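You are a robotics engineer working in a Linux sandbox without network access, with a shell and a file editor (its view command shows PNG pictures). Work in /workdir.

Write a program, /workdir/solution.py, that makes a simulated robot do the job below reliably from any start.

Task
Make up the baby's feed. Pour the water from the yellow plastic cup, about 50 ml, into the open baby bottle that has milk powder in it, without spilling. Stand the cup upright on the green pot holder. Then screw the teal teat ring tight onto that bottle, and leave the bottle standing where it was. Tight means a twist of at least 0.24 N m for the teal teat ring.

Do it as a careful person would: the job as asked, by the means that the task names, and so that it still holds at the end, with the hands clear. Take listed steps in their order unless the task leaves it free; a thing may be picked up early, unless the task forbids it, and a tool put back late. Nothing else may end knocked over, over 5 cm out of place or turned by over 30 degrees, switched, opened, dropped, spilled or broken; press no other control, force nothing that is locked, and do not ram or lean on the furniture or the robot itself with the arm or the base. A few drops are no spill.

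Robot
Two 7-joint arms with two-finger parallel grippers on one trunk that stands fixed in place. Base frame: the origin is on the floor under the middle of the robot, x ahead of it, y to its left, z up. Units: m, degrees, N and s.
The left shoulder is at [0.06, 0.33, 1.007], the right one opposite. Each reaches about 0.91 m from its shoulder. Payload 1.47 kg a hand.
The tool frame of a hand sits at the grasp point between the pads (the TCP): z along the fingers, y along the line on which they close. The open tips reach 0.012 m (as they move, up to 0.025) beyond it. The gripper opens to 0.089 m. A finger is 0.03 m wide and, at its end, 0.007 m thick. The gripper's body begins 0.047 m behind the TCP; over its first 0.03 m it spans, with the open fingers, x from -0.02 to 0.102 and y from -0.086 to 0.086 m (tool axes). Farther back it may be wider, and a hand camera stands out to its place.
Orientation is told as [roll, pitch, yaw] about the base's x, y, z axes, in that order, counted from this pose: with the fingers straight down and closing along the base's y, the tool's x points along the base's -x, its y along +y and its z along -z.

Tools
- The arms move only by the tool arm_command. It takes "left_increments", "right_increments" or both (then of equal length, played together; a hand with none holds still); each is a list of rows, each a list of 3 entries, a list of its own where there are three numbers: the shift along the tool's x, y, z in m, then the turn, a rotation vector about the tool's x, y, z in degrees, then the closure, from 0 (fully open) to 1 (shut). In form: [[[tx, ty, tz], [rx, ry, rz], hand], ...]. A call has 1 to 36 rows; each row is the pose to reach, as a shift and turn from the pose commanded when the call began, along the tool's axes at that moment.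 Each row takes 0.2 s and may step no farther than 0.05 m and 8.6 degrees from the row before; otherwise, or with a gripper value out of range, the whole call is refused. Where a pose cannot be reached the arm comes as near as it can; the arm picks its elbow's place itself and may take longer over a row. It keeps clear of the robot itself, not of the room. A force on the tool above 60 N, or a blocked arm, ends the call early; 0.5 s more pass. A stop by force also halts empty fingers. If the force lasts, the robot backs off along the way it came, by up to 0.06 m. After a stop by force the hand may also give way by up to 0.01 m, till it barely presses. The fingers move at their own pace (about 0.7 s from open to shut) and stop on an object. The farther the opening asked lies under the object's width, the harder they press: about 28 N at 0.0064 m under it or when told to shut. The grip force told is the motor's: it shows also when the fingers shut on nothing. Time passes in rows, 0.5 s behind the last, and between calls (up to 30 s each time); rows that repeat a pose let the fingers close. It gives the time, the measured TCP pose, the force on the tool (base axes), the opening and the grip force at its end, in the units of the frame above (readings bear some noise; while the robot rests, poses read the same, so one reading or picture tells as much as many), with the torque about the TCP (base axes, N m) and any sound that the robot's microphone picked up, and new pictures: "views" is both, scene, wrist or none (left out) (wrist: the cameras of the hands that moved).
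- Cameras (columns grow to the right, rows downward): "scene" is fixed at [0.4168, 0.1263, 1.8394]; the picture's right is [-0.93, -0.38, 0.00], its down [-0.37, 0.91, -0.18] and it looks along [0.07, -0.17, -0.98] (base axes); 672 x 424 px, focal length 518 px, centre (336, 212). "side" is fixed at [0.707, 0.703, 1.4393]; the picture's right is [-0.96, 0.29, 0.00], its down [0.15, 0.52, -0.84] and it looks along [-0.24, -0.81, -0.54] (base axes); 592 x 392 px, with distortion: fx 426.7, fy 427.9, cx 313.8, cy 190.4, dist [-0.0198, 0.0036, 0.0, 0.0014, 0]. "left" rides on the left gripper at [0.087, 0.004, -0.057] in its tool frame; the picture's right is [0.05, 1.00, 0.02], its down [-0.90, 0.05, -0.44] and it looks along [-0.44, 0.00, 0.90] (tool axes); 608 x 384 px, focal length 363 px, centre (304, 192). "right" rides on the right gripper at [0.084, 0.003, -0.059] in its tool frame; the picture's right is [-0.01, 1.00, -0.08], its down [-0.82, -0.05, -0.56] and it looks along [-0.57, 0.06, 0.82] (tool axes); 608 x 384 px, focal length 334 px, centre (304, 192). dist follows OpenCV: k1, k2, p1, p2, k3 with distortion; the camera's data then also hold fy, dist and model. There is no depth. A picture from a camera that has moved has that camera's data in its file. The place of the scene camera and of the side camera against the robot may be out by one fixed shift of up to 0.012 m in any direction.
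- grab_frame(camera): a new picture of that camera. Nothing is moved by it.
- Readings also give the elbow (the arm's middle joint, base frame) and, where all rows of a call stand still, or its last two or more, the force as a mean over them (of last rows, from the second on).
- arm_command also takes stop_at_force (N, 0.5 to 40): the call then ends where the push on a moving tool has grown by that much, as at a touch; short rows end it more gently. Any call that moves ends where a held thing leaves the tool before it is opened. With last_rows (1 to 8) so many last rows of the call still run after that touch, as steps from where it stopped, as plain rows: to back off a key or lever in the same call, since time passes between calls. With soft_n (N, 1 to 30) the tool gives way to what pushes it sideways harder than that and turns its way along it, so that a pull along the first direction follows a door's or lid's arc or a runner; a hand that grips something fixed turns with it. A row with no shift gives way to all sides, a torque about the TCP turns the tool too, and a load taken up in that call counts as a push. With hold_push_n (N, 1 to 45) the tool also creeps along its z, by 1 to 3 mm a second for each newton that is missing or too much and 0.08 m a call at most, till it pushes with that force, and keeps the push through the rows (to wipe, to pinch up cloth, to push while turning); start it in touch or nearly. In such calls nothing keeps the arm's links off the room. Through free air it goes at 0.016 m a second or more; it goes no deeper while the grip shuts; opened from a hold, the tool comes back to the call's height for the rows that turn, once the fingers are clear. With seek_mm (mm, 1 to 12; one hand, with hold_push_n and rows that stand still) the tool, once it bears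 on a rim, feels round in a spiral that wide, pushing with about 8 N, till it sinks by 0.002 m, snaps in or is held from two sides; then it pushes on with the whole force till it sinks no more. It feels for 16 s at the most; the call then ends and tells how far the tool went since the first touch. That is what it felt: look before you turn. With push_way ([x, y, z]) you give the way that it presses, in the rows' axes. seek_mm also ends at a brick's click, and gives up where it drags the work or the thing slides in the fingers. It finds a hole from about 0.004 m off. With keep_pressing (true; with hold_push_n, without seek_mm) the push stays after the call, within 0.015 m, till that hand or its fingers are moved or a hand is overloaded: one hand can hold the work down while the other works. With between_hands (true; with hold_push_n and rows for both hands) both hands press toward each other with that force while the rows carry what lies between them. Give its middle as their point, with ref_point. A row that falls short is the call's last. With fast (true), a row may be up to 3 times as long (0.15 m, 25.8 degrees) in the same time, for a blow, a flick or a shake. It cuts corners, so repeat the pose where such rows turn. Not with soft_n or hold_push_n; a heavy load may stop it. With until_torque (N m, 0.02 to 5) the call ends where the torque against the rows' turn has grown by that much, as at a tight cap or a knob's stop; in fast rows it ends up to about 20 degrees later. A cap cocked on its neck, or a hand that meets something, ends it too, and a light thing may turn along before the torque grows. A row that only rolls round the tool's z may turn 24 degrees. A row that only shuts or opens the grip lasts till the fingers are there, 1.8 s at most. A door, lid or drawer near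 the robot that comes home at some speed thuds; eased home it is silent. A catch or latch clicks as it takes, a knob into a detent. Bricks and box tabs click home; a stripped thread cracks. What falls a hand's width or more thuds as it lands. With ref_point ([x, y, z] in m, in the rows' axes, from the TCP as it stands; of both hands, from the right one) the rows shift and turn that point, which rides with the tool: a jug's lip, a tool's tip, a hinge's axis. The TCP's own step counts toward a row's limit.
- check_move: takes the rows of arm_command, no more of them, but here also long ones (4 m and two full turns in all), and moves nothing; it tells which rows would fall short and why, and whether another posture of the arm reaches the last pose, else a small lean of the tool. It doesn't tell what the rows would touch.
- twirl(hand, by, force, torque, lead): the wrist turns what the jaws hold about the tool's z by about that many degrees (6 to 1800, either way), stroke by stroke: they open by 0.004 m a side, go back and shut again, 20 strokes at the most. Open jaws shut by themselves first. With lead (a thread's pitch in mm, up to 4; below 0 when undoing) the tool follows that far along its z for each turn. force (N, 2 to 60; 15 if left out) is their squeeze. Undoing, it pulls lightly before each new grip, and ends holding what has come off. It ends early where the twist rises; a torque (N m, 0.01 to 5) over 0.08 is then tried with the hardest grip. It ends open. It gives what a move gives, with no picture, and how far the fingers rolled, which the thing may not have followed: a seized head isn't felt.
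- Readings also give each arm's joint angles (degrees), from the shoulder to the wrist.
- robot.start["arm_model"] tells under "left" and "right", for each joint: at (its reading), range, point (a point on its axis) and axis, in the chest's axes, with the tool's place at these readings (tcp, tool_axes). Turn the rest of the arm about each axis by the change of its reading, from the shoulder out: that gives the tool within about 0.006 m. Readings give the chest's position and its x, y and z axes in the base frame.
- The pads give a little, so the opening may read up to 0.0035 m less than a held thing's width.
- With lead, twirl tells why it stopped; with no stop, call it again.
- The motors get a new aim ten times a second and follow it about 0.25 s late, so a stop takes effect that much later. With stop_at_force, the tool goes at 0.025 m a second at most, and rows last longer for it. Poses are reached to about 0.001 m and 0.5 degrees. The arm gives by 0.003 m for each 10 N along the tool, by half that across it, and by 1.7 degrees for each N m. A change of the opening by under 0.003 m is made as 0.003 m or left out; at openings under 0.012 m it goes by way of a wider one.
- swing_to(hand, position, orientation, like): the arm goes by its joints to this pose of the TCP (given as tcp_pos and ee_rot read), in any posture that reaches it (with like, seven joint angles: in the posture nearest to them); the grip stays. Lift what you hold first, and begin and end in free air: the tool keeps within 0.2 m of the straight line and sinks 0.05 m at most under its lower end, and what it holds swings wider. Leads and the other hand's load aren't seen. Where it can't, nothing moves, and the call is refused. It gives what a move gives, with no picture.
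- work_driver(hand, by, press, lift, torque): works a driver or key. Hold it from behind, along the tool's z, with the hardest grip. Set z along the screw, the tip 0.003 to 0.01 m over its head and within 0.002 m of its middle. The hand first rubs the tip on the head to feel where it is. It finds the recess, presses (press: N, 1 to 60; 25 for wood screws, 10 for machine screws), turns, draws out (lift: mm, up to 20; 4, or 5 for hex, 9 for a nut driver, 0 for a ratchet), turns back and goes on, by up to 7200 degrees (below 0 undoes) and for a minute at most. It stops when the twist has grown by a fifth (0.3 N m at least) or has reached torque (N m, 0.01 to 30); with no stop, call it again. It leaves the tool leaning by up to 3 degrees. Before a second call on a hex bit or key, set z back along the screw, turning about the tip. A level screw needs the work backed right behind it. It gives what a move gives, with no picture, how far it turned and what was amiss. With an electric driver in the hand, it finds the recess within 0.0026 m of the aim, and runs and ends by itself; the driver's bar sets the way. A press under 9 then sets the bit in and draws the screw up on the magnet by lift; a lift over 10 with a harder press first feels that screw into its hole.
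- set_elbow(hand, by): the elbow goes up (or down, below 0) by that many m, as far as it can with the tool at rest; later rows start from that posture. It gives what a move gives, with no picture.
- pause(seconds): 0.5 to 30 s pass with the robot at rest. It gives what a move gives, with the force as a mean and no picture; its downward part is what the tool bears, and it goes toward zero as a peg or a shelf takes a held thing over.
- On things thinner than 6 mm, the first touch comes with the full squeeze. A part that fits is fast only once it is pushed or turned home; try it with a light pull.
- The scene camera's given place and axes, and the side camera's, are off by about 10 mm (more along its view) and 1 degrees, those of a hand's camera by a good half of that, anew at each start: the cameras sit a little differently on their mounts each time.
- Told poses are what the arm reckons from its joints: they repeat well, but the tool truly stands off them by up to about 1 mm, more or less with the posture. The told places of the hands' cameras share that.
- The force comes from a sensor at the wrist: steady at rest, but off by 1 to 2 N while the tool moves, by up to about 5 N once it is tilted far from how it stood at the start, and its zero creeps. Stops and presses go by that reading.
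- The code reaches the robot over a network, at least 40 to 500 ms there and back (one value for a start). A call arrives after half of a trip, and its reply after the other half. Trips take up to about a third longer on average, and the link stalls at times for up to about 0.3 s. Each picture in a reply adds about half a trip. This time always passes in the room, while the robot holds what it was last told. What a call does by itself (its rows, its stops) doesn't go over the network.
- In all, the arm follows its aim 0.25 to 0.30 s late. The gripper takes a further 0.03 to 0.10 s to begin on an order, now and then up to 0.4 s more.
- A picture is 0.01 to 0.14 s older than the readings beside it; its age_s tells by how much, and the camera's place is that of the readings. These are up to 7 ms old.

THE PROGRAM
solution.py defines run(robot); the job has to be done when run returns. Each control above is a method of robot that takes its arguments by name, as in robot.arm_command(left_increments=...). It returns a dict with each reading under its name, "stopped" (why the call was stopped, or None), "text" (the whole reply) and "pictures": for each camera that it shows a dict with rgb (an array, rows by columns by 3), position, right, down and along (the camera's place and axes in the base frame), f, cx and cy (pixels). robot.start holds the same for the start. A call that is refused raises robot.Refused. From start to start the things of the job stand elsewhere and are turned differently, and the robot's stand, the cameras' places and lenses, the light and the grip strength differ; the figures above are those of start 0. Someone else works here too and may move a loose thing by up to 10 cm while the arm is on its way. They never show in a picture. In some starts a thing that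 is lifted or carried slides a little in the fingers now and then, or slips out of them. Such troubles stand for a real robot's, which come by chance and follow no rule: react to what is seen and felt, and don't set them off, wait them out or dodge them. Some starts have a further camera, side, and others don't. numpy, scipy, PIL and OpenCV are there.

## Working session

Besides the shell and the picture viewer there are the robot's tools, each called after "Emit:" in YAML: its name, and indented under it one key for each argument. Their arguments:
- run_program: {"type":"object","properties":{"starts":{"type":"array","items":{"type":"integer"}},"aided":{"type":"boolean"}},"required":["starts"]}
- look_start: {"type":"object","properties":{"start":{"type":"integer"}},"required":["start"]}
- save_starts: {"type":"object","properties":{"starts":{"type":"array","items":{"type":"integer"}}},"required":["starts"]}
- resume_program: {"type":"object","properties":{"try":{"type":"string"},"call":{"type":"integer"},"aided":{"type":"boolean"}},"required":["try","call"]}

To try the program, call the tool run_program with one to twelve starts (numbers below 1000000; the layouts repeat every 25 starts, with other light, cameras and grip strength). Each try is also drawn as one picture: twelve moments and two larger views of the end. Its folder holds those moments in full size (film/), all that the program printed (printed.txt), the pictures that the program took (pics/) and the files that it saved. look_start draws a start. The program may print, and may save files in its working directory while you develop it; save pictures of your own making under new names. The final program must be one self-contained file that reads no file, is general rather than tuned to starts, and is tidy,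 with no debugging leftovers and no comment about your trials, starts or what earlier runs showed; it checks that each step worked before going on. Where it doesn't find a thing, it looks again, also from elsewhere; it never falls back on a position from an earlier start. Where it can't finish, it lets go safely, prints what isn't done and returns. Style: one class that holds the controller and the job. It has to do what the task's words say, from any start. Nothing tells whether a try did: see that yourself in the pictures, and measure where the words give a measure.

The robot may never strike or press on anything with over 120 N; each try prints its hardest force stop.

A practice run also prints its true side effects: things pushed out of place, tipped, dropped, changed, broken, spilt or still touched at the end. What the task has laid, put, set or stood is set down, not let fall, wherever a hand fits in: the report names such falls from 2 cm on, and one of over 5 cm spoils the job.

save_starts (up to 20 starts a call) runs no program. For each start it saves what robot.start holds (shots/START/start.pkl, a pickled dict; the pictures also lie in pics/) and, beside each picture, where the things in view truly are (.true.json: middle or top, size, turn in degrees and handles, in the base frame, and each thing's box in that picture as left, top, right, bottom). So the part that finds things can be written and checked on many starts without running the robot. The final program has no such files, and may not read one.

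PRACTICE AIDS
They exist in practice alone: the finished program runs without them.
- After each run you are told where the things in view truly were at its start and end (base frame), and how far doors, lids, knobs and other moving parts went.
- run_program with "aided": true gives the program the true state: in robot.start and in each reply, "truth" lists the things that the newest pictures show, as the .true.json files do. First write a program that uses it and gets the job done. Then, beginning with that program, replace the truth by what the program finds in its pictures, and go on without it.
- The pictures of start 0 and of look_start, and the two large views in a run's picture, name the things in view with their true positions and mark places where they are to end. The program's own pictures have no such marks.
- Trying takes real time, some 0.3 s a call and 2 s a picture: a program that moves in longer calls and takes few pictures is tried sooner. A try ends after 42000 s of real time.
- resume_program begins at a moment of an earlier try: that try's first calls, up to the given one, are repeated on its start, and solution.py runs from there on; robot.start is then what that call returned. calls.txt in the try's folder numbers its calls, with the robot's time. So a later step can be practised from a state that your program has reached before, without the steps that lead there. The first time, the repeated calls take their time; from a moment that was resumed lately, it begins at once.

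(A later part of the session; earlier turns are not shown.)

Emit:
run_program:
  starts: [6000,6001,6002,6003,6004,6005,6006,6007,6008]
  aided: false

```text
start 6000: the program ran to its end; ended at 365 s after 190 calls; force stops 0; side effects: none; picture: runs/044_start6000/film.png
truly, at the start (base frame, m): plastic cup middle [0.481, -0.121, 0.904], turned 179.0 degrees; baby bottle middle [0.619, -0.03, 0.9], turned 118.0 degrees; pot holder middle [0.645, 0.214, 0.86], turned 109.0 degrees; teal teat ring middle [0.537, -0.205, 0.881], turned -100.0 degrees
truly, at the end (base frame, m): plastic cup middle [0.647, 0.206, 0.914], turned -147.0 degrees; baby bottle middle [0.62, -0.029, 0.9], turned 118.0 degrees; pot holder middle [0.645, 0.213, 0.86], turned 109.0 degrees
truly, parts that move: kettle switch turns from 0 (shut) to 12 (open) degrees: 0 at the start, 0 to 0 on the way, 0 at the end; kettle lid turns from 0 (shut) to 80 (open) degrees: -0 at the start, -0 to -0 on the way, -0 at the end; right middle cupboard door turns from 0 (shut) to 92 (open) degrees: 0 at the start, 0 to 0 on the way, 0 at the end
The ring is tight at 0.44 N m after 791 degrees.
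The feed is made up.

start 6001: the program ran to its end; ended at 467 s after 227 calls; force stops 0; side effects: none; picture: runs/044_start6001/film.png
truly, at the start (base frame, m): plastic cup middle [0.415, 0.072, 0.896], turned -10.0 degrees; baby bottle middle [0.609, -0.259, 0.892], turned -86.0 degrees; pot holder middle [0.67, 0.179, 0.852], turned -155.0 degrees; kettle switch middle [0.581, -0.389, 1.035], turned to 0.0 degrees (shut 0.0, open 12.0); teal teat ring middle [0.545, -0.203, 0.873], turned -115.0 degrees; jar lid middle [0.607, -0.084, 0.853], turned -142.0 degrees; kettle lid middle [0.683, -0.42, 1.031], turned to -0.0 degrees (shut 0.0, open 80.0)
truly, at the end (base frame, m): plastic cup middle [0.67, 0.173, 0.907], turned 39.0 degrees; baby bottle middle [0.609, -0.259, 0.892], turned -87.0 degrees; pot holder middle [0.67, 0.179, 0.852], turned -155.0 degrees; kettle switch middle [0.581, -0.389, 1.035], turned to 0.0 degrees (shut 0.0, open 12.0)
truly, parts that move: kettle switch turns from 0 (shut) to 12 (open) degrees: 0 at the start, 0 to 0 on the way, 0 at the end; kettle lid turns from 0 (shut) to 80 (open) degrees: -0 at the start, -0 to -0 on the way, -0 at the end; ceiling light switch turns from -7 (shut) to 7 (open) degrees: 7 at the start, 7 to 7 on the way, 7 at the end; sink light switch turns from -7 (shut) to 7 (open) degrees: -7 at the start, -7 to -7 on the way, -7 at the end; left socket switch turns from -7 (shut) to 7 (open) degrees: -7 at the start, -7 to -7 on the way, -7 at the end; right socket switch turns from -7 (shut) to 7 (open) degrees: -7 at the start, -7 to -7 on the way, -7 at the end
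The ring is tight at 0.43 N m after 791 degrees.
The feed is made up.

start 6002: the program ran to its end; ended at 491 s after 227 calls; force stops 0; side effects: none; picture: runs/044_start6002/film.png
truly, at the start (base frame, m): plastic cup middle [0.573, -0.164, 0.903], turned 67.0 degrees; baby bottle middle [0.707, -0.244, 0.899], turned -10.0 degrees; pot holder middle [0.515, 0.212, 0.859], turned 83.0 degrees; kettle switch middle [0.612, -0.509, 1.041], turned to 0.0 degrees (shut 0.0, open 12.0)
truly, at the end (base frame, m): plastic cup middle [0.523, 0.215, 0.913], turned 82.0 degrees; baby bottle middle [0.708, -0.242, 0.899], turned -8.0 degrees; pot holder middle [0.515, 0.213, 0.859], turned 83.0 degrees; kettle switch middle [0.612, -0.509, 1.041], turned to 0.0 degrees (shut 0.0, open 12.0)
truly, parts that move: kettle switch turns from 0 (shut) to 12 (open) degrees: 0 at the start, 0 to 0 on the way, 0 at the end; sink light switch turns from -7 (shut) to 7 (open) degrees: -7 at the start, -7 to -7 on the way, -7 at the end; ceiling light switch turns from -7 (shut) to 7 (open) degrees: 7 at the start, 7 to 7 on the way, 7 at the end; kettle lid turns from 0 (shut) to 80 (open) degrees: -0 at the start, -0 to -0 on the way, -0 at the end
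The ring is tight at 0.45 N m after 791 degrees.
The feed is made up.

start 6003: the program ran to its end; ended at 379 s after 192 calls; force stops 0; side effects: none; picture: runs/044_start6003/film.png
truly, at the start (base frame, m): plastic cup middle [0.498, -0.25, 0.9], turned -68.0 degrees; baby bottle middle [0.561, -0.134, 0.896], turned -107.0 degrees; pot holder middle [0.704, 0.227, 0.856], turned -1.0 degrees; kettle switch middle [0.682, -0.404, 1.038], turned to 0.0 degrees (shut 0.0, open 12.0)
truly, at the end (base frame, m): plastic cup middle [0.695, 0.215, 0.91], turned -72.0 degrees; baby bottle middle [0.561, -0.135, 0.896], turned -107.0 degrees; pot holder middle [0.704, 0.227, 0.856], turned -1.0 degrees
truly, parts that move: kettle switch turns from 0 (shut) to 12 (open) degrees: 0 at the start, 0 to 0 on the way, 0 at the end; kettle lid turns from 0 (shut) to 80 (open) degrees: -0 at the start, -0 to -0 on the way, -0 at the end
The ring is tight at 0.44 N m after 790 degrees.
The feed is made up.

start 6004: the program ran to its end; ended at 476 s after 230 calls; force stops 0; side effects: none; picture: runs/044_start6004/film.png
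truly, at the start (base frame, m): plastic cup middle [0.432, -0.246, 0.895], turned 38.0 degrees; baby bottle middle [0.786, -0.171, 0.891], turned -71.0 degrees; pot holder middle [0.821, 0.161, 0.85], turned 98.0 degrees; teal teat ring middle [0.569, -0.246, 0.872], turned -116.0 degrees; jar lid middle [0.606, -0.11, 0.852], turned -104.0 degrees
truly, at the end (base frame, m): plastic cup middle [0.817, 0.158, 0.905], turned 53.0 degrees; baby bottle middle [0.786, -0.171, 0.891], turned -70.0 degrees; pot holder middle [0.821, 0.161, 0.85], turned 98.0 degrees
truly, parts that move: ceiling light switch turns from -7 (shut) to 7 (open) degrees: 7 at the start, 7 to 7 on the way, 7 at the end; sink light switch turns from -7 (shut) to 7 (open) degrees: -7 at the start, -7 to -7 on the way, -7 at the end; right socket switch turns from -7 (shut) to 7 (open) degrees: -7 at the start, -7 to -7 on the way, -7 at the end; left socket switch turns from -7 (shut) to 7 (open) degrees: -7 at the start, -7 to -7 on the way, -7 at the end; kettle switch turns from 0 (shut) to 12 (open) degrees: 0 at the start, 0 to 0 on the way, 0 at the end; kettle lid turns from 0 (shut) to 80 (open) degrees: -0 at the start, -0 to -0 on the way, -0 at the end
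The ring is tight at 0.43 N m after 790 degrees.
The feed is made up.

start 6005: the program ran to its end; ended at 400 s after 196 calls; force stops 0; side effects: none; picture: runs/044_start6005/film.png
truly, at the start (base frame, m): plastic cup middle [0.568, -0.031, 0.9], turned -43.0 degrees; baby bottle middle [0.52, -0.152, 0.896], turned -105.0 degrees; pot holder middle [0.568, 0.297, 0.855], turned -145.0 degrees; teal teat ring middle [0.59, -0.189, 0.877], turned -125.0 degrees
truly, at the end (base frame, m): plastic cup middle [0.565, 0.291, 0.91], turned -54.0 degrees; baby bottle middle [0.52, -0.152, 0.896], turned -106.0 degrees; pot holder middle [0.569, 0.297, 0.855], turned -145.0 degrees
truly, parts that move: kettle lid turns from 0 (shut) to 80 (open) degrees: -0 at the start, -0 to -0 on the way, -0 at the end; kettle switch turns from 0 (shut) to 12 (open) degrees: 0 at the start, 0 to 0 on the way, 0 at the end
The ring is tight at 0.70 N m after 797 degrees.
The feed is made up.

start 6006: the program ran to its end; ended at 433 s after 230 calls; force stops 0; side effects: none; picture: runs/044_start6006/film.png
truly, at the start (base frame, m): plastic cup middle [0.458, 0.343, 0.903], turned -131.0 degrees; baby bottle middle [0.716, 0.515, 0.899], turned 93.0 degrees; pot holder middle [0.276, 0.535, 0.858], turned 18.0 degrees
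truly, at the end (base frame, m): plastic cup middle [0.278, 0.533, 0.913], turned -61.0 degrees; baby bottle middle [0.715, 0.516, 0.899], turned 99.0 degrees; pot holder middle [0.276, 0.535, 0.858], turned 18.0 degrees
truly, parts that move: ceiling light switch turns from -7 (shut) to 7 (open) degrees: 7 at the start, 7 to 7 on the way, 7 at the end; sink light switch turns from -7 (shut) to 7 (open) degrees: -7 at the start, -7 to -7 on the way, -7 at the end; left socket switch turns from -7 (shut) to 7 (open) degrees: -7 at the start, -7 to -7 on the way, -7 at the end; right socket switch turns from -7 (shut) to 7 (open) degrees: -7 at the start, -7 to -7 on the way, -7 at the end; kettle lid turns from 0 (shut) to 80 (open) degrees: -0 at the start, -0 to -0 on the way, -0 at the end; kettle switch turns from 0 (shut) to 12 (open) degrees: 0 at the start, 0 to 0 on the way, 0 at the end
The ring is tight at 0.46 N m after 794 degrees.
The feed is made up.

start 6007: the program ran to its end; ended at 382 s after 193 calls; force stops 0; side effects: none; picture: runs/044_start6007/film.png
truly, at the start (base frame, m): plastic cup middle [0.58, 0.092, 0.897], turned -3.0 degrees; baby bottle middle [0.515, -0.113, 0.893], turned 31.0 degrees; pot holder middle [0.653, 0.254, 0.853], turned -82.0 degrees; teal teat ring middle [0.519, -0.199, 0.874], turned -112.0 degrees
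truly, at the end (base frame, m): plastic cup middle [0.654, 0.25, 0.907], turned -10.0 degrees; baby bottle middle [0.515, -0.113, 0.893], turned 30.0 degrees; pot holder middle [0.653, 0.254, 0.853], turned -82.0 degrees; kettle switch middle [0.633, -0.479, 1.036], turned to 0.0 degrees (shut 0.0, open 12.0)
truly, parts that move: kettle switch turns from 0 (shut) to 12 (open) degrees: 0 at the start, 0 to 0 on the way, 0 at the end; kettle lid turns from 0 (shut) to 80 (open) degrees: -0 at the start, -0 to -0 on the way, -0 at the end; right middle cupboard door turns from 0 (shut) to 92 (open) degrees: 0 at the start, 0 to 0 on the way, 0 at the end
The ring is tight at 0.42 N m after 792 degrees.
The feed is made up.

start 6008: the program ran to its end; ended at 357 s after 196 calls; force stops 0; side effects: none; picture: runs/044_start6008/film.png
truly, at the start (base frame, m): plastic cup middle [0.453, -0.073, 0.902], turned -3.0 degrees; baby bottle middle [0.47, -0.292, 0.898], turned 173.0 degrees; pot holder middle [0.588, 0.126, 0.858], turned 108.0 degrees; kettle switch middle [0.647, -0.431, 1.04], turned to 0.0 degrees (shut 0.0, open 12.0); teal teat ring middle [0.567, -0.307, 0.879], turned -133.0 degrees
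truly, at the end (base frame, m): plastic cup middle [0.586, 0.122, 0.913], turned 2.0 degrees; baby bottle middle [0.471, -0.292, 0.898], turned 171.0 degrees; pot holder middle [0.588, 0.126, 0.858], turned 108.0 degrees
truly, parts that move: kettle switch turns from 0 (shut) to 12 (open) degrees: 0 at the start, 0 to 0 on the way, 0 at the end; kettle lid turns from 0 (shut) to 80 (open) degrees: -0 at the start, -0 to -0 on the way, -0 at the end
The ring is tight at 0.41 N m after 794 degrees.
The feed is made up.
```

```bash
cd /workdir; grep -l "leant\|REFUSED\|SWING OFF\|thud\|crack" runs/044*/log.txt; grep -h "update_load ring\|first touch" runs/044*/log.txt | cut -c1-90 | paste - - - | cut -c1-200; grep -B14 "^#   screw" runs/044_start6005/raw.txt | cut -c1-170; cat dev/fin.py; python dev/fin.py 044
```

```text
210   update_load ring [ 0.   0.4 23.1] dip89.7 q0.0 w44.9	211   update_load ring [-0.4  0.2 22.8] dip90.3 q0.0 w44.9	216   update_load ring [-0.3 -0.  23.1] dip90.0 q0.0 w44.9
263   update_load ring [ 0.1 -0.3 23.5] dip89.8 q0.0 w44.4	265   update_load ring [ 0.1  0.  23.5] dip89.8 q0.0 w44.4	271   update_load ring [ 0.3  0.3 23. ] dip90.0 q0.0 w44.4
280   update_load ring [ 1.6  0.5 23. ] dip89.7 q0.0 w44.7	282   update_load ring [ 1.2 -0.  23. ] dip90.0 q0.0 w44.7	289   update_load ring [ 1.3  0.1 22.9] dip90.0 q0.0 w44.7
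215   update_load ring [ 1.4  0.4 24.5] dip90.8 q0.0 w45.6	217   update_load ring [ 1.3  0.5 24.8] dip90.4 q0.0 w45.6	227 EXTRA {'the right tool went since the first touch': [0.0003, -0.0023, -0.0069]
227   update_load ring [ 1.   0.3 24.1] dip90.1 q0.0 w45.6	269   update_load ring [-0.2 -0.  23.3] dip89.9 q0.0 w44.4	271   update_load ring [-0.2 -0.3 23.4] dip90.0 q0.0 w44.4
276   update_load ring [-0.2 -0.4 23.1] dip90.1 q0.0 w44.4	232   update_load ring [ 0.7  0.7 23.1] dip90.0 q0.0 w45.4	234   update_load ring [ 0.4  0.4 23. ] dip90.3 q0.0 w45.4
240   update_load ring [ 0.4  0.3 23.1] dip90.0 q0.0 w45.4	246   update_load ring [ 0.2 -0.9 22.6] dip90.4 q0.0 w45.2	248   update_load ring [ 0.2 -0.8 22.6] dip90.2 q0.0 w45.2
252   update_load ring [ 0.2 -0.9 22.5] dip90.1 q0.0 w45.2	216   update_load ring [ 2.2 -0.1 24.3] dip90.2 q0.0 w44.8	218   update_load ring [ 1.2 -0.4 24.2] dip90.2 q0.0 w44.8
226 EXTRA {'the right tool went since the first touch': [0.0002, -0.0006, -0.0067]}	226   update_load ring [ 0.6 -0.2 24. ] dip90.1 q0.0 w44.0	205   update_load ring [ 0.9  0.1 22. ] dip89.3 q0.0 w45.
206   update_load ring [ 0.9  0.3 22.1] dip89.1 q0.0 w45.6	214 EXTRA {'the right tool went since the first touch': [-0.0014, -0.0002, -0.0067]}	214   update_load ring [ 1.2  0.1 21.8] dip89.7 q0.0 w45
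172 362.6 arm_c r [0.5198, -0.1521, 0.9544] [0.3, 0.0, -146.3] [-0.1, 0.2, 0.2] [-0.03, 0.0, 0.01] 0.0554 0.1 [  9   5  12 113  -1  61 -11] 
173 363.9 pause r [0.5198, -0.1521, 0.9544] [0.3, 0.0, -146.4] [-0.1, 0.3, 0.3] [-0.04, -0.01, 0.01] 0.0554 0.1 [  9   5  12 113  -1  61 -11] 
174 365.1 arm_c r [0.5197, -0.1518, 0.9546] [0.2, 0.0, -146.4] [-0.5, 0.9, 0.7] [0.03, 0.03, 0.02] 0.0457 28.1 [  9   5  12 113  -1  61 -11] 
175 366.8 arm_c r [0.5196, -0.1518, 0.9545] [0.0, 0.1, -158.8] [0.0, 1.1, 0.2] [0.0, 0.04, -0.11] 0.0457 27.7 [ 10   5  11 113  -1  61   0] stopped in row 3 (right hand):
176 367.9 arm_c r [0.5195, -0.1519, 0.9545] [0.1, 0.1, -160.7] [0.1, 0.0, 0.4] [-0.01, -0.04, 0.37] 0.0457 27.5 [ 10   5  11 113  -1  61   2] 
177 369.2 pause r [0.5194, -0.152, 0.9545] [0.1, 0.0, -160.8] [-1.3, -0.4, 1.1] [0.01, -0.06, 0.37] 0.0457 28.5 [ 10   5  11 113  -1  61   2] 
178 370.3 arm_c r [0.5193, -0.1521, 0.9547] [0.1, 0.1, -163.8] [0.5, -0.2, 0.2] [-0.01, 0.06, 0.42] 0.0457 28.1 [ 10   5  11 113  -1  61   5] 
179 371.6 pause r [0.5194, -0.1521, 0.9547] [0.1, 0.1, -163.8] [0.4, 0.1, 0.0] [-0.05, 0.03, 0.38] 0.0457 28.2 [ 10   5  11 113  -1  61   6] 
180 372.7 arm_c r [0.5193, -0.152, 0.9546] [0.1, 0.1, -166.8] [0.1, 0.0, 0.7] [-0.05, 0.11, 0.41] 0.0457 27.3 [ 10   5  11 113  -1  61   8] 
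181 374.0 pause r [0.5193, -0.1521, 0.9546] [0.1, 0.0, -166.8] [-0.6, -0.1, 0.7] [-0.03, 0.06, 0.4] 0.0457 27.7 [ 10   5  11 113  -1  61   8] 
182 375.2 arm_c r [0.5193, -0.152, 0.9546] [0.1, 0.0, -169.5] [-0.5, -0.3, 0.5] [0.06, -0.01, 0.45] 0.0457 27.9 [ 10   5  11 113  -1  61  11] 
183 376.4 pause r [0.5193, -0.152, 0.9546] [0.1, 0.1, -169.6] [0.3, -0.1, 0.1] [-0.02, 0.07, 0.39] 0.0457 27.6 [ 10   5  11 113  -1  61  11] 
184 377.6 arm_c r [0.5192, -0.1519, 0.9546] [0.1, 0.0, -172.0] [0.4, -0.5, 0.5] [0.01, -0.13, 0.77] 0.0457 28.1 [ 10   5  11 113  -1  61  14] 
185 378.9 pause r [0.5193, -0.152, 0.9546] [0.1, 0.0, -172.0] [-0.8, -1.1, 1.3] [0.0, 0.12, 0.71] 0.0457 27.9 [ 10   5  11 113  -1  61  14] 
#   screw [0.0, 0.12, 0.71] 797
import sys,glob,cv2,numpy as np,json,os
# crops round the bottle in the last hand pictures + final scene
rows=[]
for d in sorted(glob.glob('runs/%s_start*'%sys.argv[1])):
    ps=sorted(p for p in glob.glob(d+'/pics/*.png') if 'left' in p or 'right' in p)
    def crop(p,lo,hi,half=(130,130),dy=0,smin=70):
        im=cv2.imread(p); h=cv2.cvtColor(im,cv2.COLOR_BGR2HSV); m=cv2.inRange(h,(lo,smin,50),(hi,255,255))
        m=cv2.morphologyEx(m,cv2.MORPH_OPEN,np.ones((5,5)))
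        n,l,st,c=cv2.connectedComponentsWithStats(m)
        x,y=(c[1+st[1:,4].argmax()] if n>1 else (300,190)); y+=dy
        im=cv2.copyMakeBorder(im,300,300,300,300,cv2.BORDER_CONSTANT)
        return im[int(y)+300-half[1]:int(y)+300+half[1],int(x)+300-half[0]:int(x)+300+half[0]]
    a=crop(ps[-1],72,100,(110,130),45)
    s=cv2.imread(sorted(glob.glob(d+'/film/*.png'))[-1]); s=cv2.resize(s,(412,260))
    im=np.hstack([s,a]); cv2.putText(im,d[-4:],(5,22),0,0.7,(255,0,255),2); rows.append(im)
while len(rows)%3: rows.append(rows[0]*0)
cv2.imwrite('dev/m1.png',np.vstack([np.hstack(rows[i:i+3]) for i in range(0,len(rows),3)]))
```

View /workdir/dev/m1.png

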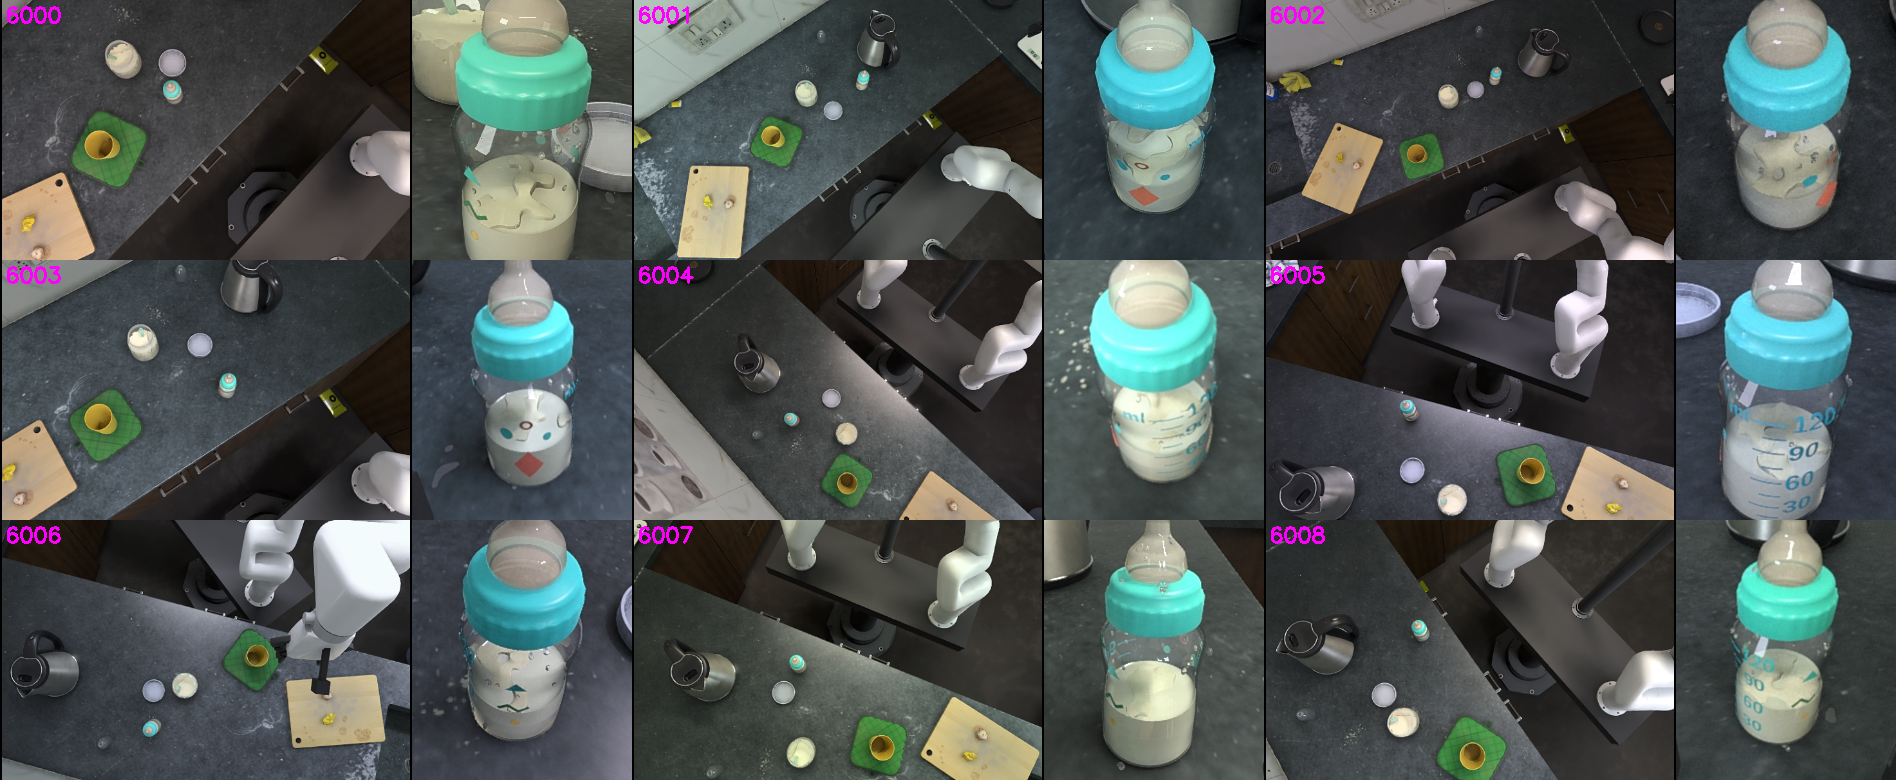

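```bash
cd /workdir; cat dev/build.sh; ls dev/src; diff -r dev/src dev/src_044 && echo same; wc -l dev/src/*
```

```text
cd /workdir; cat dev/src/*.py > solution.py; [ "$1" = final ] || cat dev/recorder.py >> solution.py; python -m py_compile solution.py; wc -l solution.py
a_head.py
b_plan.py
c_vision.py
d_motion.py
e_job.py
same
  243 dev/src/a_head.py
  319 dev/src/b_plan.py
  457 dev/src/c_vision.py
  126 dev/src/d_motion.py
  478 dev/src/e_job.py
 1623 total
```

```bash
cd /workdir; cat dev/src/a_head.py dev/src/d_motion.py
```

```text
"""Make up a baby's feed: pour the cup into the bottle, stand the cup on the pot holder, screw the teat ring on.

A pose is [x, y, z, heading, roll, dip] in metres and degrees: the fingers point along the heading and `dip`
under the horizon, with the camera on top, and the hand is then rolled about the heading. A path is an array of
poses, a posture is seven joint angles in radians, and a thing's place is the middle of its foot.
"""
import itertools
import warnings
from types import SimpleNamespace

import cv2
import numpy as np
from scipy import ndimage
from scipy.optimize import least_squares
from scipy.spatial.distance import cdist
from scipy.spatial.transform import Rotation

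warnings.filterwarnings("ignore", "Gimbal lock")  # any of the equivalent angles will do

HANDS = ("left", "right")
CAMERAS = HANDS + ("scene",)
OTHER = {"left": "right", "right": "left"}
INWARD = {"left": -1, "right": 1}  # the way round the vertical in which the first joint counts
UP = np.array([0.0, 0.0, 1.0])
FINGERS_DOWN = np.diag([-1.0, 1.0, -1.0])
FINGERS_AHEAD = np.array([[0.0, 0.0, 1.0], [0.0, -1.0, 0.0], [1.0, 0.0, 0.0]])
OPEN = 0.0887
MOST_ROWS, ROW_SECONDS = 36, 0.2
SQUEEZE, TOUCH_FORCE = 0.016, 4.0
CAMERA_ON_HAND = (0.088, 0.0, -0.058)
FINGER_SPHERES = 10
# Spheres round a forearm as (way back from the wrist, way toward the side to which it is cranked, radius).
FOREARM_SPHERES = ((0, -0.02, 0.047), (0, 0.012, 0.044), (0, 0.048, 0.047), (0.055, 0.055, 0.044), (0.105, 0.035, 0.05),
                   (0.16, 0, 0.056), (0.205, 0, 0.057), (0.26, 0, 0.06), (0.33, 0, 0.07))
MAST = (-0.06, 0.0)
ELBOW_RANGE, MOST_LEAN_BACK, MOST_ARM_TWIST = (28, 178), 75, 80
REACH, REACH_FROM_ABOVE = 0.92, 0.71
PARKED = np.radians([-50, -30, 0, 97, 0, 97, 0])
LIFTS = np.radians([[0, -12, 0, 0, 0, 0, 0], [0, -25, 0, 0, 0, 0, 0]])

# Views of the counter: bearing from the work (inward), reach, height, heading from the bearing (inward), dip.
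SURVEY = ((-62, 0.48, 1.27, 0, 48), (-42, 0.58, 1.27, 0, 48), (-28, 0.62, 1.20, 55, 60), (-16, 0.68, 1.27, 0, 52),
          (-10, 0.42, 1.20, 0, 35), (0, 0.63, 1.17, -45, 75), (12, 0.56, 1.25, 0, 52),
          (5, 0.32, 1.25, 140, 90), (-50, 0.27, 1.25, 165, 90))
MAP_X, MAP_Y, MAP_HEIGHT, CELL = (0.0, 1.2), (-0.95, 0.95), 0.23, 0.005
MOUNT_ERRORS = (0.02,) * 6 + (0.002,) * 6  # how far a camera's place and axes, and its arm's joints, are likely off
USUAL_COUNTER = 0.85  # only seeds the search for the counter's height

# Outlines as (radius, height) from the foot up.
OUTLINE = {"cup": ((0.027, 0.0), (0.0365, 0.1)),
           "bottle": ((0.0265, 0.0), (0.0265, 0.092)),
           "ring": ((0.023, 0.0), (0.023, 0.054)),
           "jar": ((0.049, 0.0), (0.049, 0.1))}
PAINTED = {"cup": OUTLINE["cup"], "ring": ((0.0228, 0.0), (0.023, 0.011), (0.0205, 0.0175))}
LIP_INSIDE, LIP_OUTSIDE, LIP_HEIGHT = 0.0155, 0.0187, 0.092
TEAT = ((0.017, 0.018), (0.016, 0.03), (0.008, 0.056))
MAT_HEIGHT = 0.012
# Colours as (least hue, most hue, least saturation, most saturation, least brightness).
COLOUR = {"cup": (20, 62, 0.5, 1, 30), "ring": (145, 205, 0.3, 1, 30), "mat": (85, 145, 0.24, 1, 30),
          "jar": (12, 65, 0.1, 0.32, 120)}
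# Marks as (heights at which the colour shows, radius that it fills, radius at which it has ended).
MARK = {"cup": ((0.05, 0.085), 0.03, 0.06), "ring": ((0.008,), 0.02, 0.03), "jar": ((0.025, 0.045), 0.035, 0.06)}
# Things on their side as (painted part, tilt of the axis, height of that part's middle, an outline from that middle
# on that shows which way they point: the cup's wall, the teat, the milk).
LYING = {"cup": ("cup", 84.6, 0.0316, ((0.025, -0.047), (0.034, 0.047))),
         "ring": ("ring", 115, 0.024, ((0, 0.016), (0, 0.022), (0, 0.028))),
         "bottle": ("ring", 90, 0.0265, ((0, 0.022), (0, 0.028), (0.012, -0.05), (0.012, -0.07)))}
LEAST_FIT = {"cup": 0.35, "ring": 0.6}  # the share of a thing's edge pixels that has to lie on its outline
LEAST_UPRIGHT = {"cup": 0.93, "ring": 0.7}  # the cosine of the fitted tilt up to which a thing counts as standing

# Grips as (dip, height over the foot, how far the TCP stays short of the axis), and the openings that go with them.
GRIPS = {"cup": ((20, 0.057, 0.006), (26, 0.059, 0.008)), "ring": ((90, 0.0228, 0.0), (62, 0.0265, -0.004)),
         "bottle": ((20, 0.048, 0.004), (33, 0.048, 0.005), (55, 0.068, 0.003))}
STEADYING_GRIPS = ((8, 0.052, 0.006), (0, 0.063, 0.005))
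LYING_GRIPS = {"cup": ((0, 0.077, 0.004), (10, 0.06, 0.006), (26, 0.059, 0.008), (42, 0.075, 0.004)),
               "bottle": ((10, 0.057, 0.007), (20, 0.048, 0.007), (33, 0.048, 0.007), (48, 0.062, 0.007))}
APPROACH_OPENING = {"cup": OPEN, "bottle": 0.08, "ring": 0.07}
GRIP_WIDTH = {"cup": 0.067, "bottle": 0.05, "ring": 0.045}
GRIP_RANGE = {"cup": (0.054, 0.077), "bottle": (0.042, 0.057), "ring": (0.04, 0.05)}
WRIST_SEEDS = ((0, 0, 0), (70, 60, -70), (-70, 60, 70), (130, 60, -140), (-130, 60, 140))
HOVER, STAND_OFF, CARRY_HEIGHTS = 0.23, 0.07, (0.04, 0.075, 0.125, 0.22)
# Grips of a lying ring as (heading from where the teat points, dip at which it is taken, dip at which it is let go).
RIGHTING_GRIPS = ((180, 30, 122), (180, 43, 133), (0, 113, 25), (0, 125, 30), (0, 138, 45), (0, 98, 24),
                  (0, 40, 40), (0, 60, 60), (0, 80, 80), (180, 70, 70), (180, 90, 90), (180, 115, 115))
RING_LOOSE, RING_BAND, BAND_IN_HAND = 0.056, 0.0055, np.array([-0.006, 0.0, 0.01])
EASY_COST, SHIFT_COST, TWIST_COST = 3.0, 4.0, np.array([0, 0, 0.15, 0, 0.04, 0, 0.02])
TIPPING_COST = (0, 74, 84), (8, 5, 0)  # by the degrees through which a grip tips a lying thing toward upright
FLOW_TILT, FULL_TILT, POURING_RATE = 56, 110, 12
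LIP_BACK, LIP_OVER = 0.008, 0.004  # where the cup's lip is while the water runs, from the middle of the mouth
RING_HOVER, RING_SEATED, RING_HOME = 0.12, 0.085, 0.079  # heights of the ring's foot over the bottle's
THREAD_LEAD, LEAST_TURN, MOST_TURN = 0.003, 500, 1500
STROKE, STROKE_HEIGHT, TIGHT_TORQUE, LEAST_TORQUE = 70, 0.025, 0.4, 0.3
ATTEMPTS = 6


def axes_of(poses):
    """Tool axes (as columns) of one pose or of an array of poses."""
    angles = np.asarray(poses, float)[..., 3:]
    turns = Rotation.from_euler("ZXY", angles.reshape(-1, 3), degrees=True).as_matrix()
    return turns.reshape(angles.shape + (3,)) @ FINGERS_AHEAD


def pose_of(position, axes, like=np.zeros(6)):
    """The pose with these tool axes; of its two spellings, the one whose roll is on the same side of 90 as like's."""
    heading, roll, dip = Rotation.from_matrix(axes @ FINGERS_AHEAD.T).as_euler("ZXY", degrees=True)
    if abs(like[4]) > 60 and abs(wrap(heading - like[3])) > 90:
        heading, roll, dip = wrap(np.array([heading + 180, 180 - roll, dip + 180]))
    return np.r_[position, heading, roll, dip]


def along(heading):
    heading = np.radians(heading)
    return np.stack([np.cos(heading), np.sin(heading), 0 * heading], -1)


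def angles_of(axis):
    """How far an axis is tilted, and toward which heading."""
    return np.degrees([np.arccos(axis[2]), np.arctan2(axis[1], axis[0])])


def distance(first, second):
    """Distance over the counter, without the height."""
    return np.linalg.norm(np.asarray(first)[..., :2] - np.asarray(second)[..., :2], axis=-1)


def shifted(pose, shift):
    return pose + np.r_[shift, 0, 0, 0]


def upright(dip):
    """The upward direction in the frame of a tool that dips by so much."""
    return axes_of([0, 0, 0, 0, 0, dip])[2]


def load_of(name, foot, pose, dip):
    return SimpleNamespace(name=name, foot=(foot - pose[:3]) @ axes_of(pose), dip=dip)


def foot_of(pose, load):
    return pose[:3] + axes_of(pose) @ load.foot


def standing_pose(load, foot, heading):
    """The pose in which a load stands on a place: upright, unless it is held so low that the hand would touch."""
    pose = np.r_[foot, heading, 0, max(load.dip, 38 + 500 * load.foot @ upright(load.dip))]
    return shifted(pose, -axes_of(pose) @ load.foot)


def wrap(degrees):
    return (degrees + 180) % 360 - 180


def disc(radius):
    return cv2.getStructuringElement(cv2.MORPH_ELLIPSE, (2 * radius + 1,) * 2)


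def opened(mask, radius):
    return cv2.morphologyEx(mask.astype(np.uint8), cv2.MORPH_OPEN, disc(radius))


class FeedMaker:
    """The controller and the job. A step that did not work raises RuntimeError, and the job takes it up anew."""

    def __init__(self, robot):
        self.robot = robot
        self.readings = robot.start
        self.arms = {hand: self.arm_model(hand) for hand in HANDS}
        self.aim = {hand: self.measured(hand) for hand in HANDS}
        self.opening = dict.fromkeys(HANDS, OPEN)
        self.mount = {camera: np.zeros(len(MOUNT_ERRORS)) for camera in CAMERAS}
        self.casts = {camera: [] for camera in CAMERAS}
        self.top = USUAL_COUNTER
        self.place = {}
        self.lying = {}  # for each thing that has fallen over: its axis
        self.distances = self.from_edge = None
        self.held = {}  # for each hand that carries a thing: its name, its foot in the tool frame, its upright dip
        self.astride = {}  # for each hand whose fingers stand round a thing at rest: its name
        self.surveys, self.berth = 0, 0.0
        self.home, self.bottle_shifted, self.bottle_turn = None, False, 0.0
        self.ring_turn = 0.0
        self.poured = self.cup_stood = self.capped = self.tight = False
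        self.random = np.random.default_rng(0)

    # ---------------------------------------------------------------- kinematics

    def arm_model(self, hand):
        start = self.robot.start
        model, chest, origin = start["arm_model"][hand], np.array(start["chest axes"]), start["chest position"]
        axes = np.array(model["axis"]) @ chest
        axes /= np.linalg.norm(axes, axis=1, keepdims=True)
        return {"at": np.radians(model["at"]), "range": np.radians(model["range"]).T, "axes": axes,
                "points": np.array(model["point"]) @ chest + origin, "tcp": np.array(model["tcp"]) @ chest + origin,
                "tool": (np.array(model["tool_axes"]) @ chest).T, "skew": [np.cross(np.eye(3), a) for a in axes]}

    def measured(self, hand, like=np.zeros(6)):
        turn = Rotation.from_euler("xyz", self.readings[hand + "_ee_rot"], degrees=True).as_matrix()
        return pose_of(self.readings[hand + "_tcp_pos"], turn @ FINGERS_DOWN, like)

    def posture(self, hand):
        return np.radians(self.readings[hand + "_joint angles"])

    def width(self, hand):
        return self.readings[hand + "_grip_width"]

    def holder(self, name):
        return next((hand for hand, load in self.held.items() if load.name == name), None)

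    def shoulder(self, hand):
        return self.arms[hand]["points"][0]

    def polar(self, hand, points):
        """Bearing and level distance of points from the shoulder."""
        offset = np.asarray(points)[..., :2] - self.shoulder(hand)[:2]
        return np.degrees(np.arctan2(offset[..., 1], offset[..., 0])), np.linalg.norm(offset, axis=-1)

    def forward(self, hand, postures):
        """TCPs, tool axes, joint points and joint axes for a batch of postures."""
        arm = self.arms[hand]
        angles = np.atleast_2d(postures - arm["at"])[..., None, None]
        turn, shift = np.tile(np.eye(3), (len(angles), 1, 1)), 0
        points, axes = [], []
        for joint, (point, axis, skew) in enumerate(zip(arm["points"], arm["axes"], arm["skew"])):
            points.append(turn @ point + shift)
            axes.append(turn @ axis)
            angle = angles[:, joint]
            turn = turn @ (np.eye(3) + np.sin(angle) * skew + (1 - np.cos(angle)) * (skew @ skew))
            shift = points[-1] - turn @ point
        return turn @ arm["tcp"] + shift, turn @ arm["tool"], np.stack(points, 1), np.stack(axes, 1)

    def inverse(self, hand, postures, poses, rounds):
        """Move postures to poses by least joint motion, as the arm itself does. Also gives what is still missing."""
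        postures, wanted = np.atleast_2d(postures), axes_of(poses)
        for _ in range(rounds):
            tcp, tool, points, axes = self.forward(hand, postures)
            turn = Rotation.from_matrix(wanted @ tool.transpose(0, 2, 1)).as_rotvec()
            error = np.hstack([poses[..., :3] - tcp, 0.3 * turn])
            jacobian = np.concatenate([np.cross(axes, tcp[:, None] - points), 0.3 * axes], 2)
            square = jacobian.transpose(0, 2, 1) @ jacobian + 1e-5 * np.eye(6)
            step = (jacobian @ np.linalg.solve(square, error[..., None]))[..., 0]
            step /= np.maximum(1, np.abs(step).max(1, keepdims=True) / 0.3)
            postures = np.clip(postures + step, *self.arms[hand]["range"])
        return postures, np.linalg.norm(error, axis=1)

    # ---------------------------------------------------------------- motion

    def follow(self, hand, poses, **options):
        """Run poses as rows. True if a stop that the options ask for ended them; any other stop is an error."""
        for first in range(0, len(poses), MOST_ROWS):
            chunk, start = np.array(poses[first:first + MOST_ROWS]), self.aim[hand]
            shifts = (chunk[:, :3] - start[:3]) @ axes_of(start)
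            turns = Rotation.from_matrix(axes_of(start).T @ axes_of(chunk)).as_rotvec(degrees=True)
            closure, was_free = 1 - self.opening[hand] / OPEN, not self.arm_touched()
            rows = [[shift, turn, closure] for shift, turn in zip(shifts.tolist(), turns.tolist())]
            self.readings = self.robot.arm_command(**{hand + "_increments": rows}, **options)
            stopped, touched = self.readings["stopped"], self.arm_touched()
            short = np.linalg.norm(self.measured(hand)[:3] - chunk[-1, :3]) > 0.01
            self.aim[hand] = self.measured(hand, chunk[-1]) if stopped or short else chunk[-1]
            self.check_load(hand)
            if touched and was_free:
                self.back_out(hand, chunk)
                raise RuntimeError(f"the {hand} arm touched something")
            if stopped and options and not touched:
                return True
            if stopped or short:
                raise RuntimeError(f"the {hand} arm did not get there: {stopped or 'it fell short'}")
        return False

    def arm_touched(self):
        return "leant on" in self.readings["text"] or "blocked" in (self.readings["stopped"] or "")

    def back_out(self, hand, poses):
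        """Go back along poses on which the arm met something, and give the arms a wider berth from now on."""
        self.berth += 0.012
        reached = np.linalg.norm(poses[:, :3] - self.aim[hand][:3], axis=1).argmin()
        self.move(hand, poses[:reached + 1:4][::-1], 0.1)

    def move(self, hand, waypoints, speed=0.2, spin=35, **options):
        """Go straight from waypoint to waypoint, easing in and out."""
        start, poses = self.aim[hand].copy(), []
        start[3] = waypoints[0][3] + wrap(start[3] - waypoints[0][3])
        for end in waypoints:
            change = end - start
            seconds = 1.5 * max(np.linalg.norm(change[:3]) / speed, np.abs(change[3:]).sum() / spin)
            count = int(np.ceil(seconds / ROW_SECONDS))
            poses += [start + change * share ** 2 * (3 - 2 * share) for share in np.linspace(0, 1, count + 1)[1:]]
            start = end
        return self.follow(hand, poses, **options)

    def grip(self, hand, opening):
        self.opening[hand] = opening
        self.follow(hand, [self.aim[hand]])

    def squeeze(self, hand, name):
        self.grip(hand, GRIP_WIDTH[name] - SQUEEZE)
        if not self.gripping(hand, name):
            self.readings = self.robot.pause(seconds=0.7)
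        if not self.gripping(hand, name):
            raise RuntimeError(f"the {hand} fingers closed to {self.width(hand):.3f} m, which is not the {name}")

    def gripping(self, hand, name):
        return GRIP_RANGE[name][0] < self.width(hand) < GRIP_RANGE[name][1]

    def check_load(self, hand):
        """A load that has slid to a narrower part is still held; it is lost only if the fingers meet nothing."""
        if hand in self.held and not self.gripping(hand, self.held[hand].name):
            self.readings = self.robot.pause(seconds=0.7)
            if self.width(hand) < self.opening[hand] + 0.001:
                self.astride[hand] = self.held.pop(hand).name
                raise RuntimeError(f"the {self.astride[hand]} slipped out of the {hand} hand")

    def touch_down(self, hand, level, early=0.006, beyond=0.025):
        """Lower the TCP till it bears on something at about that level. An early touch has to repeat itself."""
        last = np.inf
        for _ in range(4):
            lowest = shifted(self.aim[hand], (level - beyond - self.aim[hand][2]) * UP)
            count = int((self.aim[hand][2] - lowest[2]) / 0.002) + 1
            if not self.follow(hand, np.linspace(self.aim[hand], lowest, count + 1)[1:], stop_at_force=TOUCH_FORCE):
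                raise RuntimeError(f"the {hand} hand felt nothing under its load")
            if self.aim[hand][2] < level + early or last - self.aim[hand][2] < 0.0015:
                return
            last = self.aim[hand][2]

    def swing(self, hand, posture, stride=80):
        """Go to a posture by the joints, in stages short enough to keep the arm on that very way."""
        start = self.posture(hand)
        count = int(np.ceil(np.degrees(np.abs(posture - start).max()) / stride - 0.01))
        for stage in np.linspace(start, posture, count + 1)[1:]:
            (tcp,), (tool,), _, _ = self.forward(hand, stage)
            angles = Rotation.from_matrix(tool @ FINGERS_DOWN).as_euler("xyz", degrees=True)
            self.readings = self.robot.swing_to(hand=hand, position=tcp.tolist(), orientation=angles.tolist(),
                                                like=np.degrees(stage).tolist())
            self.aim[hand] = self.measured(hand) if self.readings["stopped"] else pose_of(tcp, tool)
            if self.readings["stopped"]:
                raise RuntimeError(f"the {hand} arm was stopped: {self.readings['stopped']}")

    def routes(self, hand, goal):
        """Clear ways for an empty hand to a posture, straight or through raised postures, best first."""
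        ends = np.array([self.posture(hand), goal])
        bearings = INWARD[hand] * np.radians(self.polar(hand, self.forward(hand, ends)[2][:, 4])[0])
        leaving, arriving = ([np.r_[bearing, lean, 0, PARKED[3], wrist] for lean in (PARKED[1], 0)
                              for wrist in (*ends[:, 4:], PARKED[4:])] + [end + lift for lift in LIFTS]
                             for end, bearing in zip(ends, bearings))
        vias = [()] + [(via,) for via in leaving + arriving] + list(itertools.product(leaving, arriving))
        costs = []
        for via in vias:
            stops = np.array([ends[0], *via, goal])
            postures = np.linspace(stops[:-1], stops[1:], 25).reshape(-1, 7)
            gaps = self.clearance(hand, postures, OPEN)
            rising = self.forward(hand, postures)[1][:, 2, 2].max()
            cost = np.abs(np.diff(stops, axis=0)).max(1).sum() + 0.3 * len(via) + 20 * max(0, rising)
            clear = gaps.min() >= min(0.03, gaps[0] - 0.003, gaps[-1] - 0.003)
            costs.append(cost + 100 * max(0, 0.07 - gaps.min()) if clear else np.inf)
        return self.ranked(np.array(costs), via=vias)

    def travel(self, hand, goal):
        for stride in (80, 50, 35):
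            routes = self.routes(hand, goal)
            if not routes:
                self.move(hand, [shifted(self.aim[hand], 0.04 * UP)])
                continue
            try:
                for posture in [*routes[0].via, goal]:
                    self.swing(hand, posture, stride)
            except self.robot.Refused:
                continue
            if np.degrees(np.abs(self.posture(hand) - goal).max()) < 25:
                return
        raise RuntimeError(f"the {hand} arm found no clear way")
```

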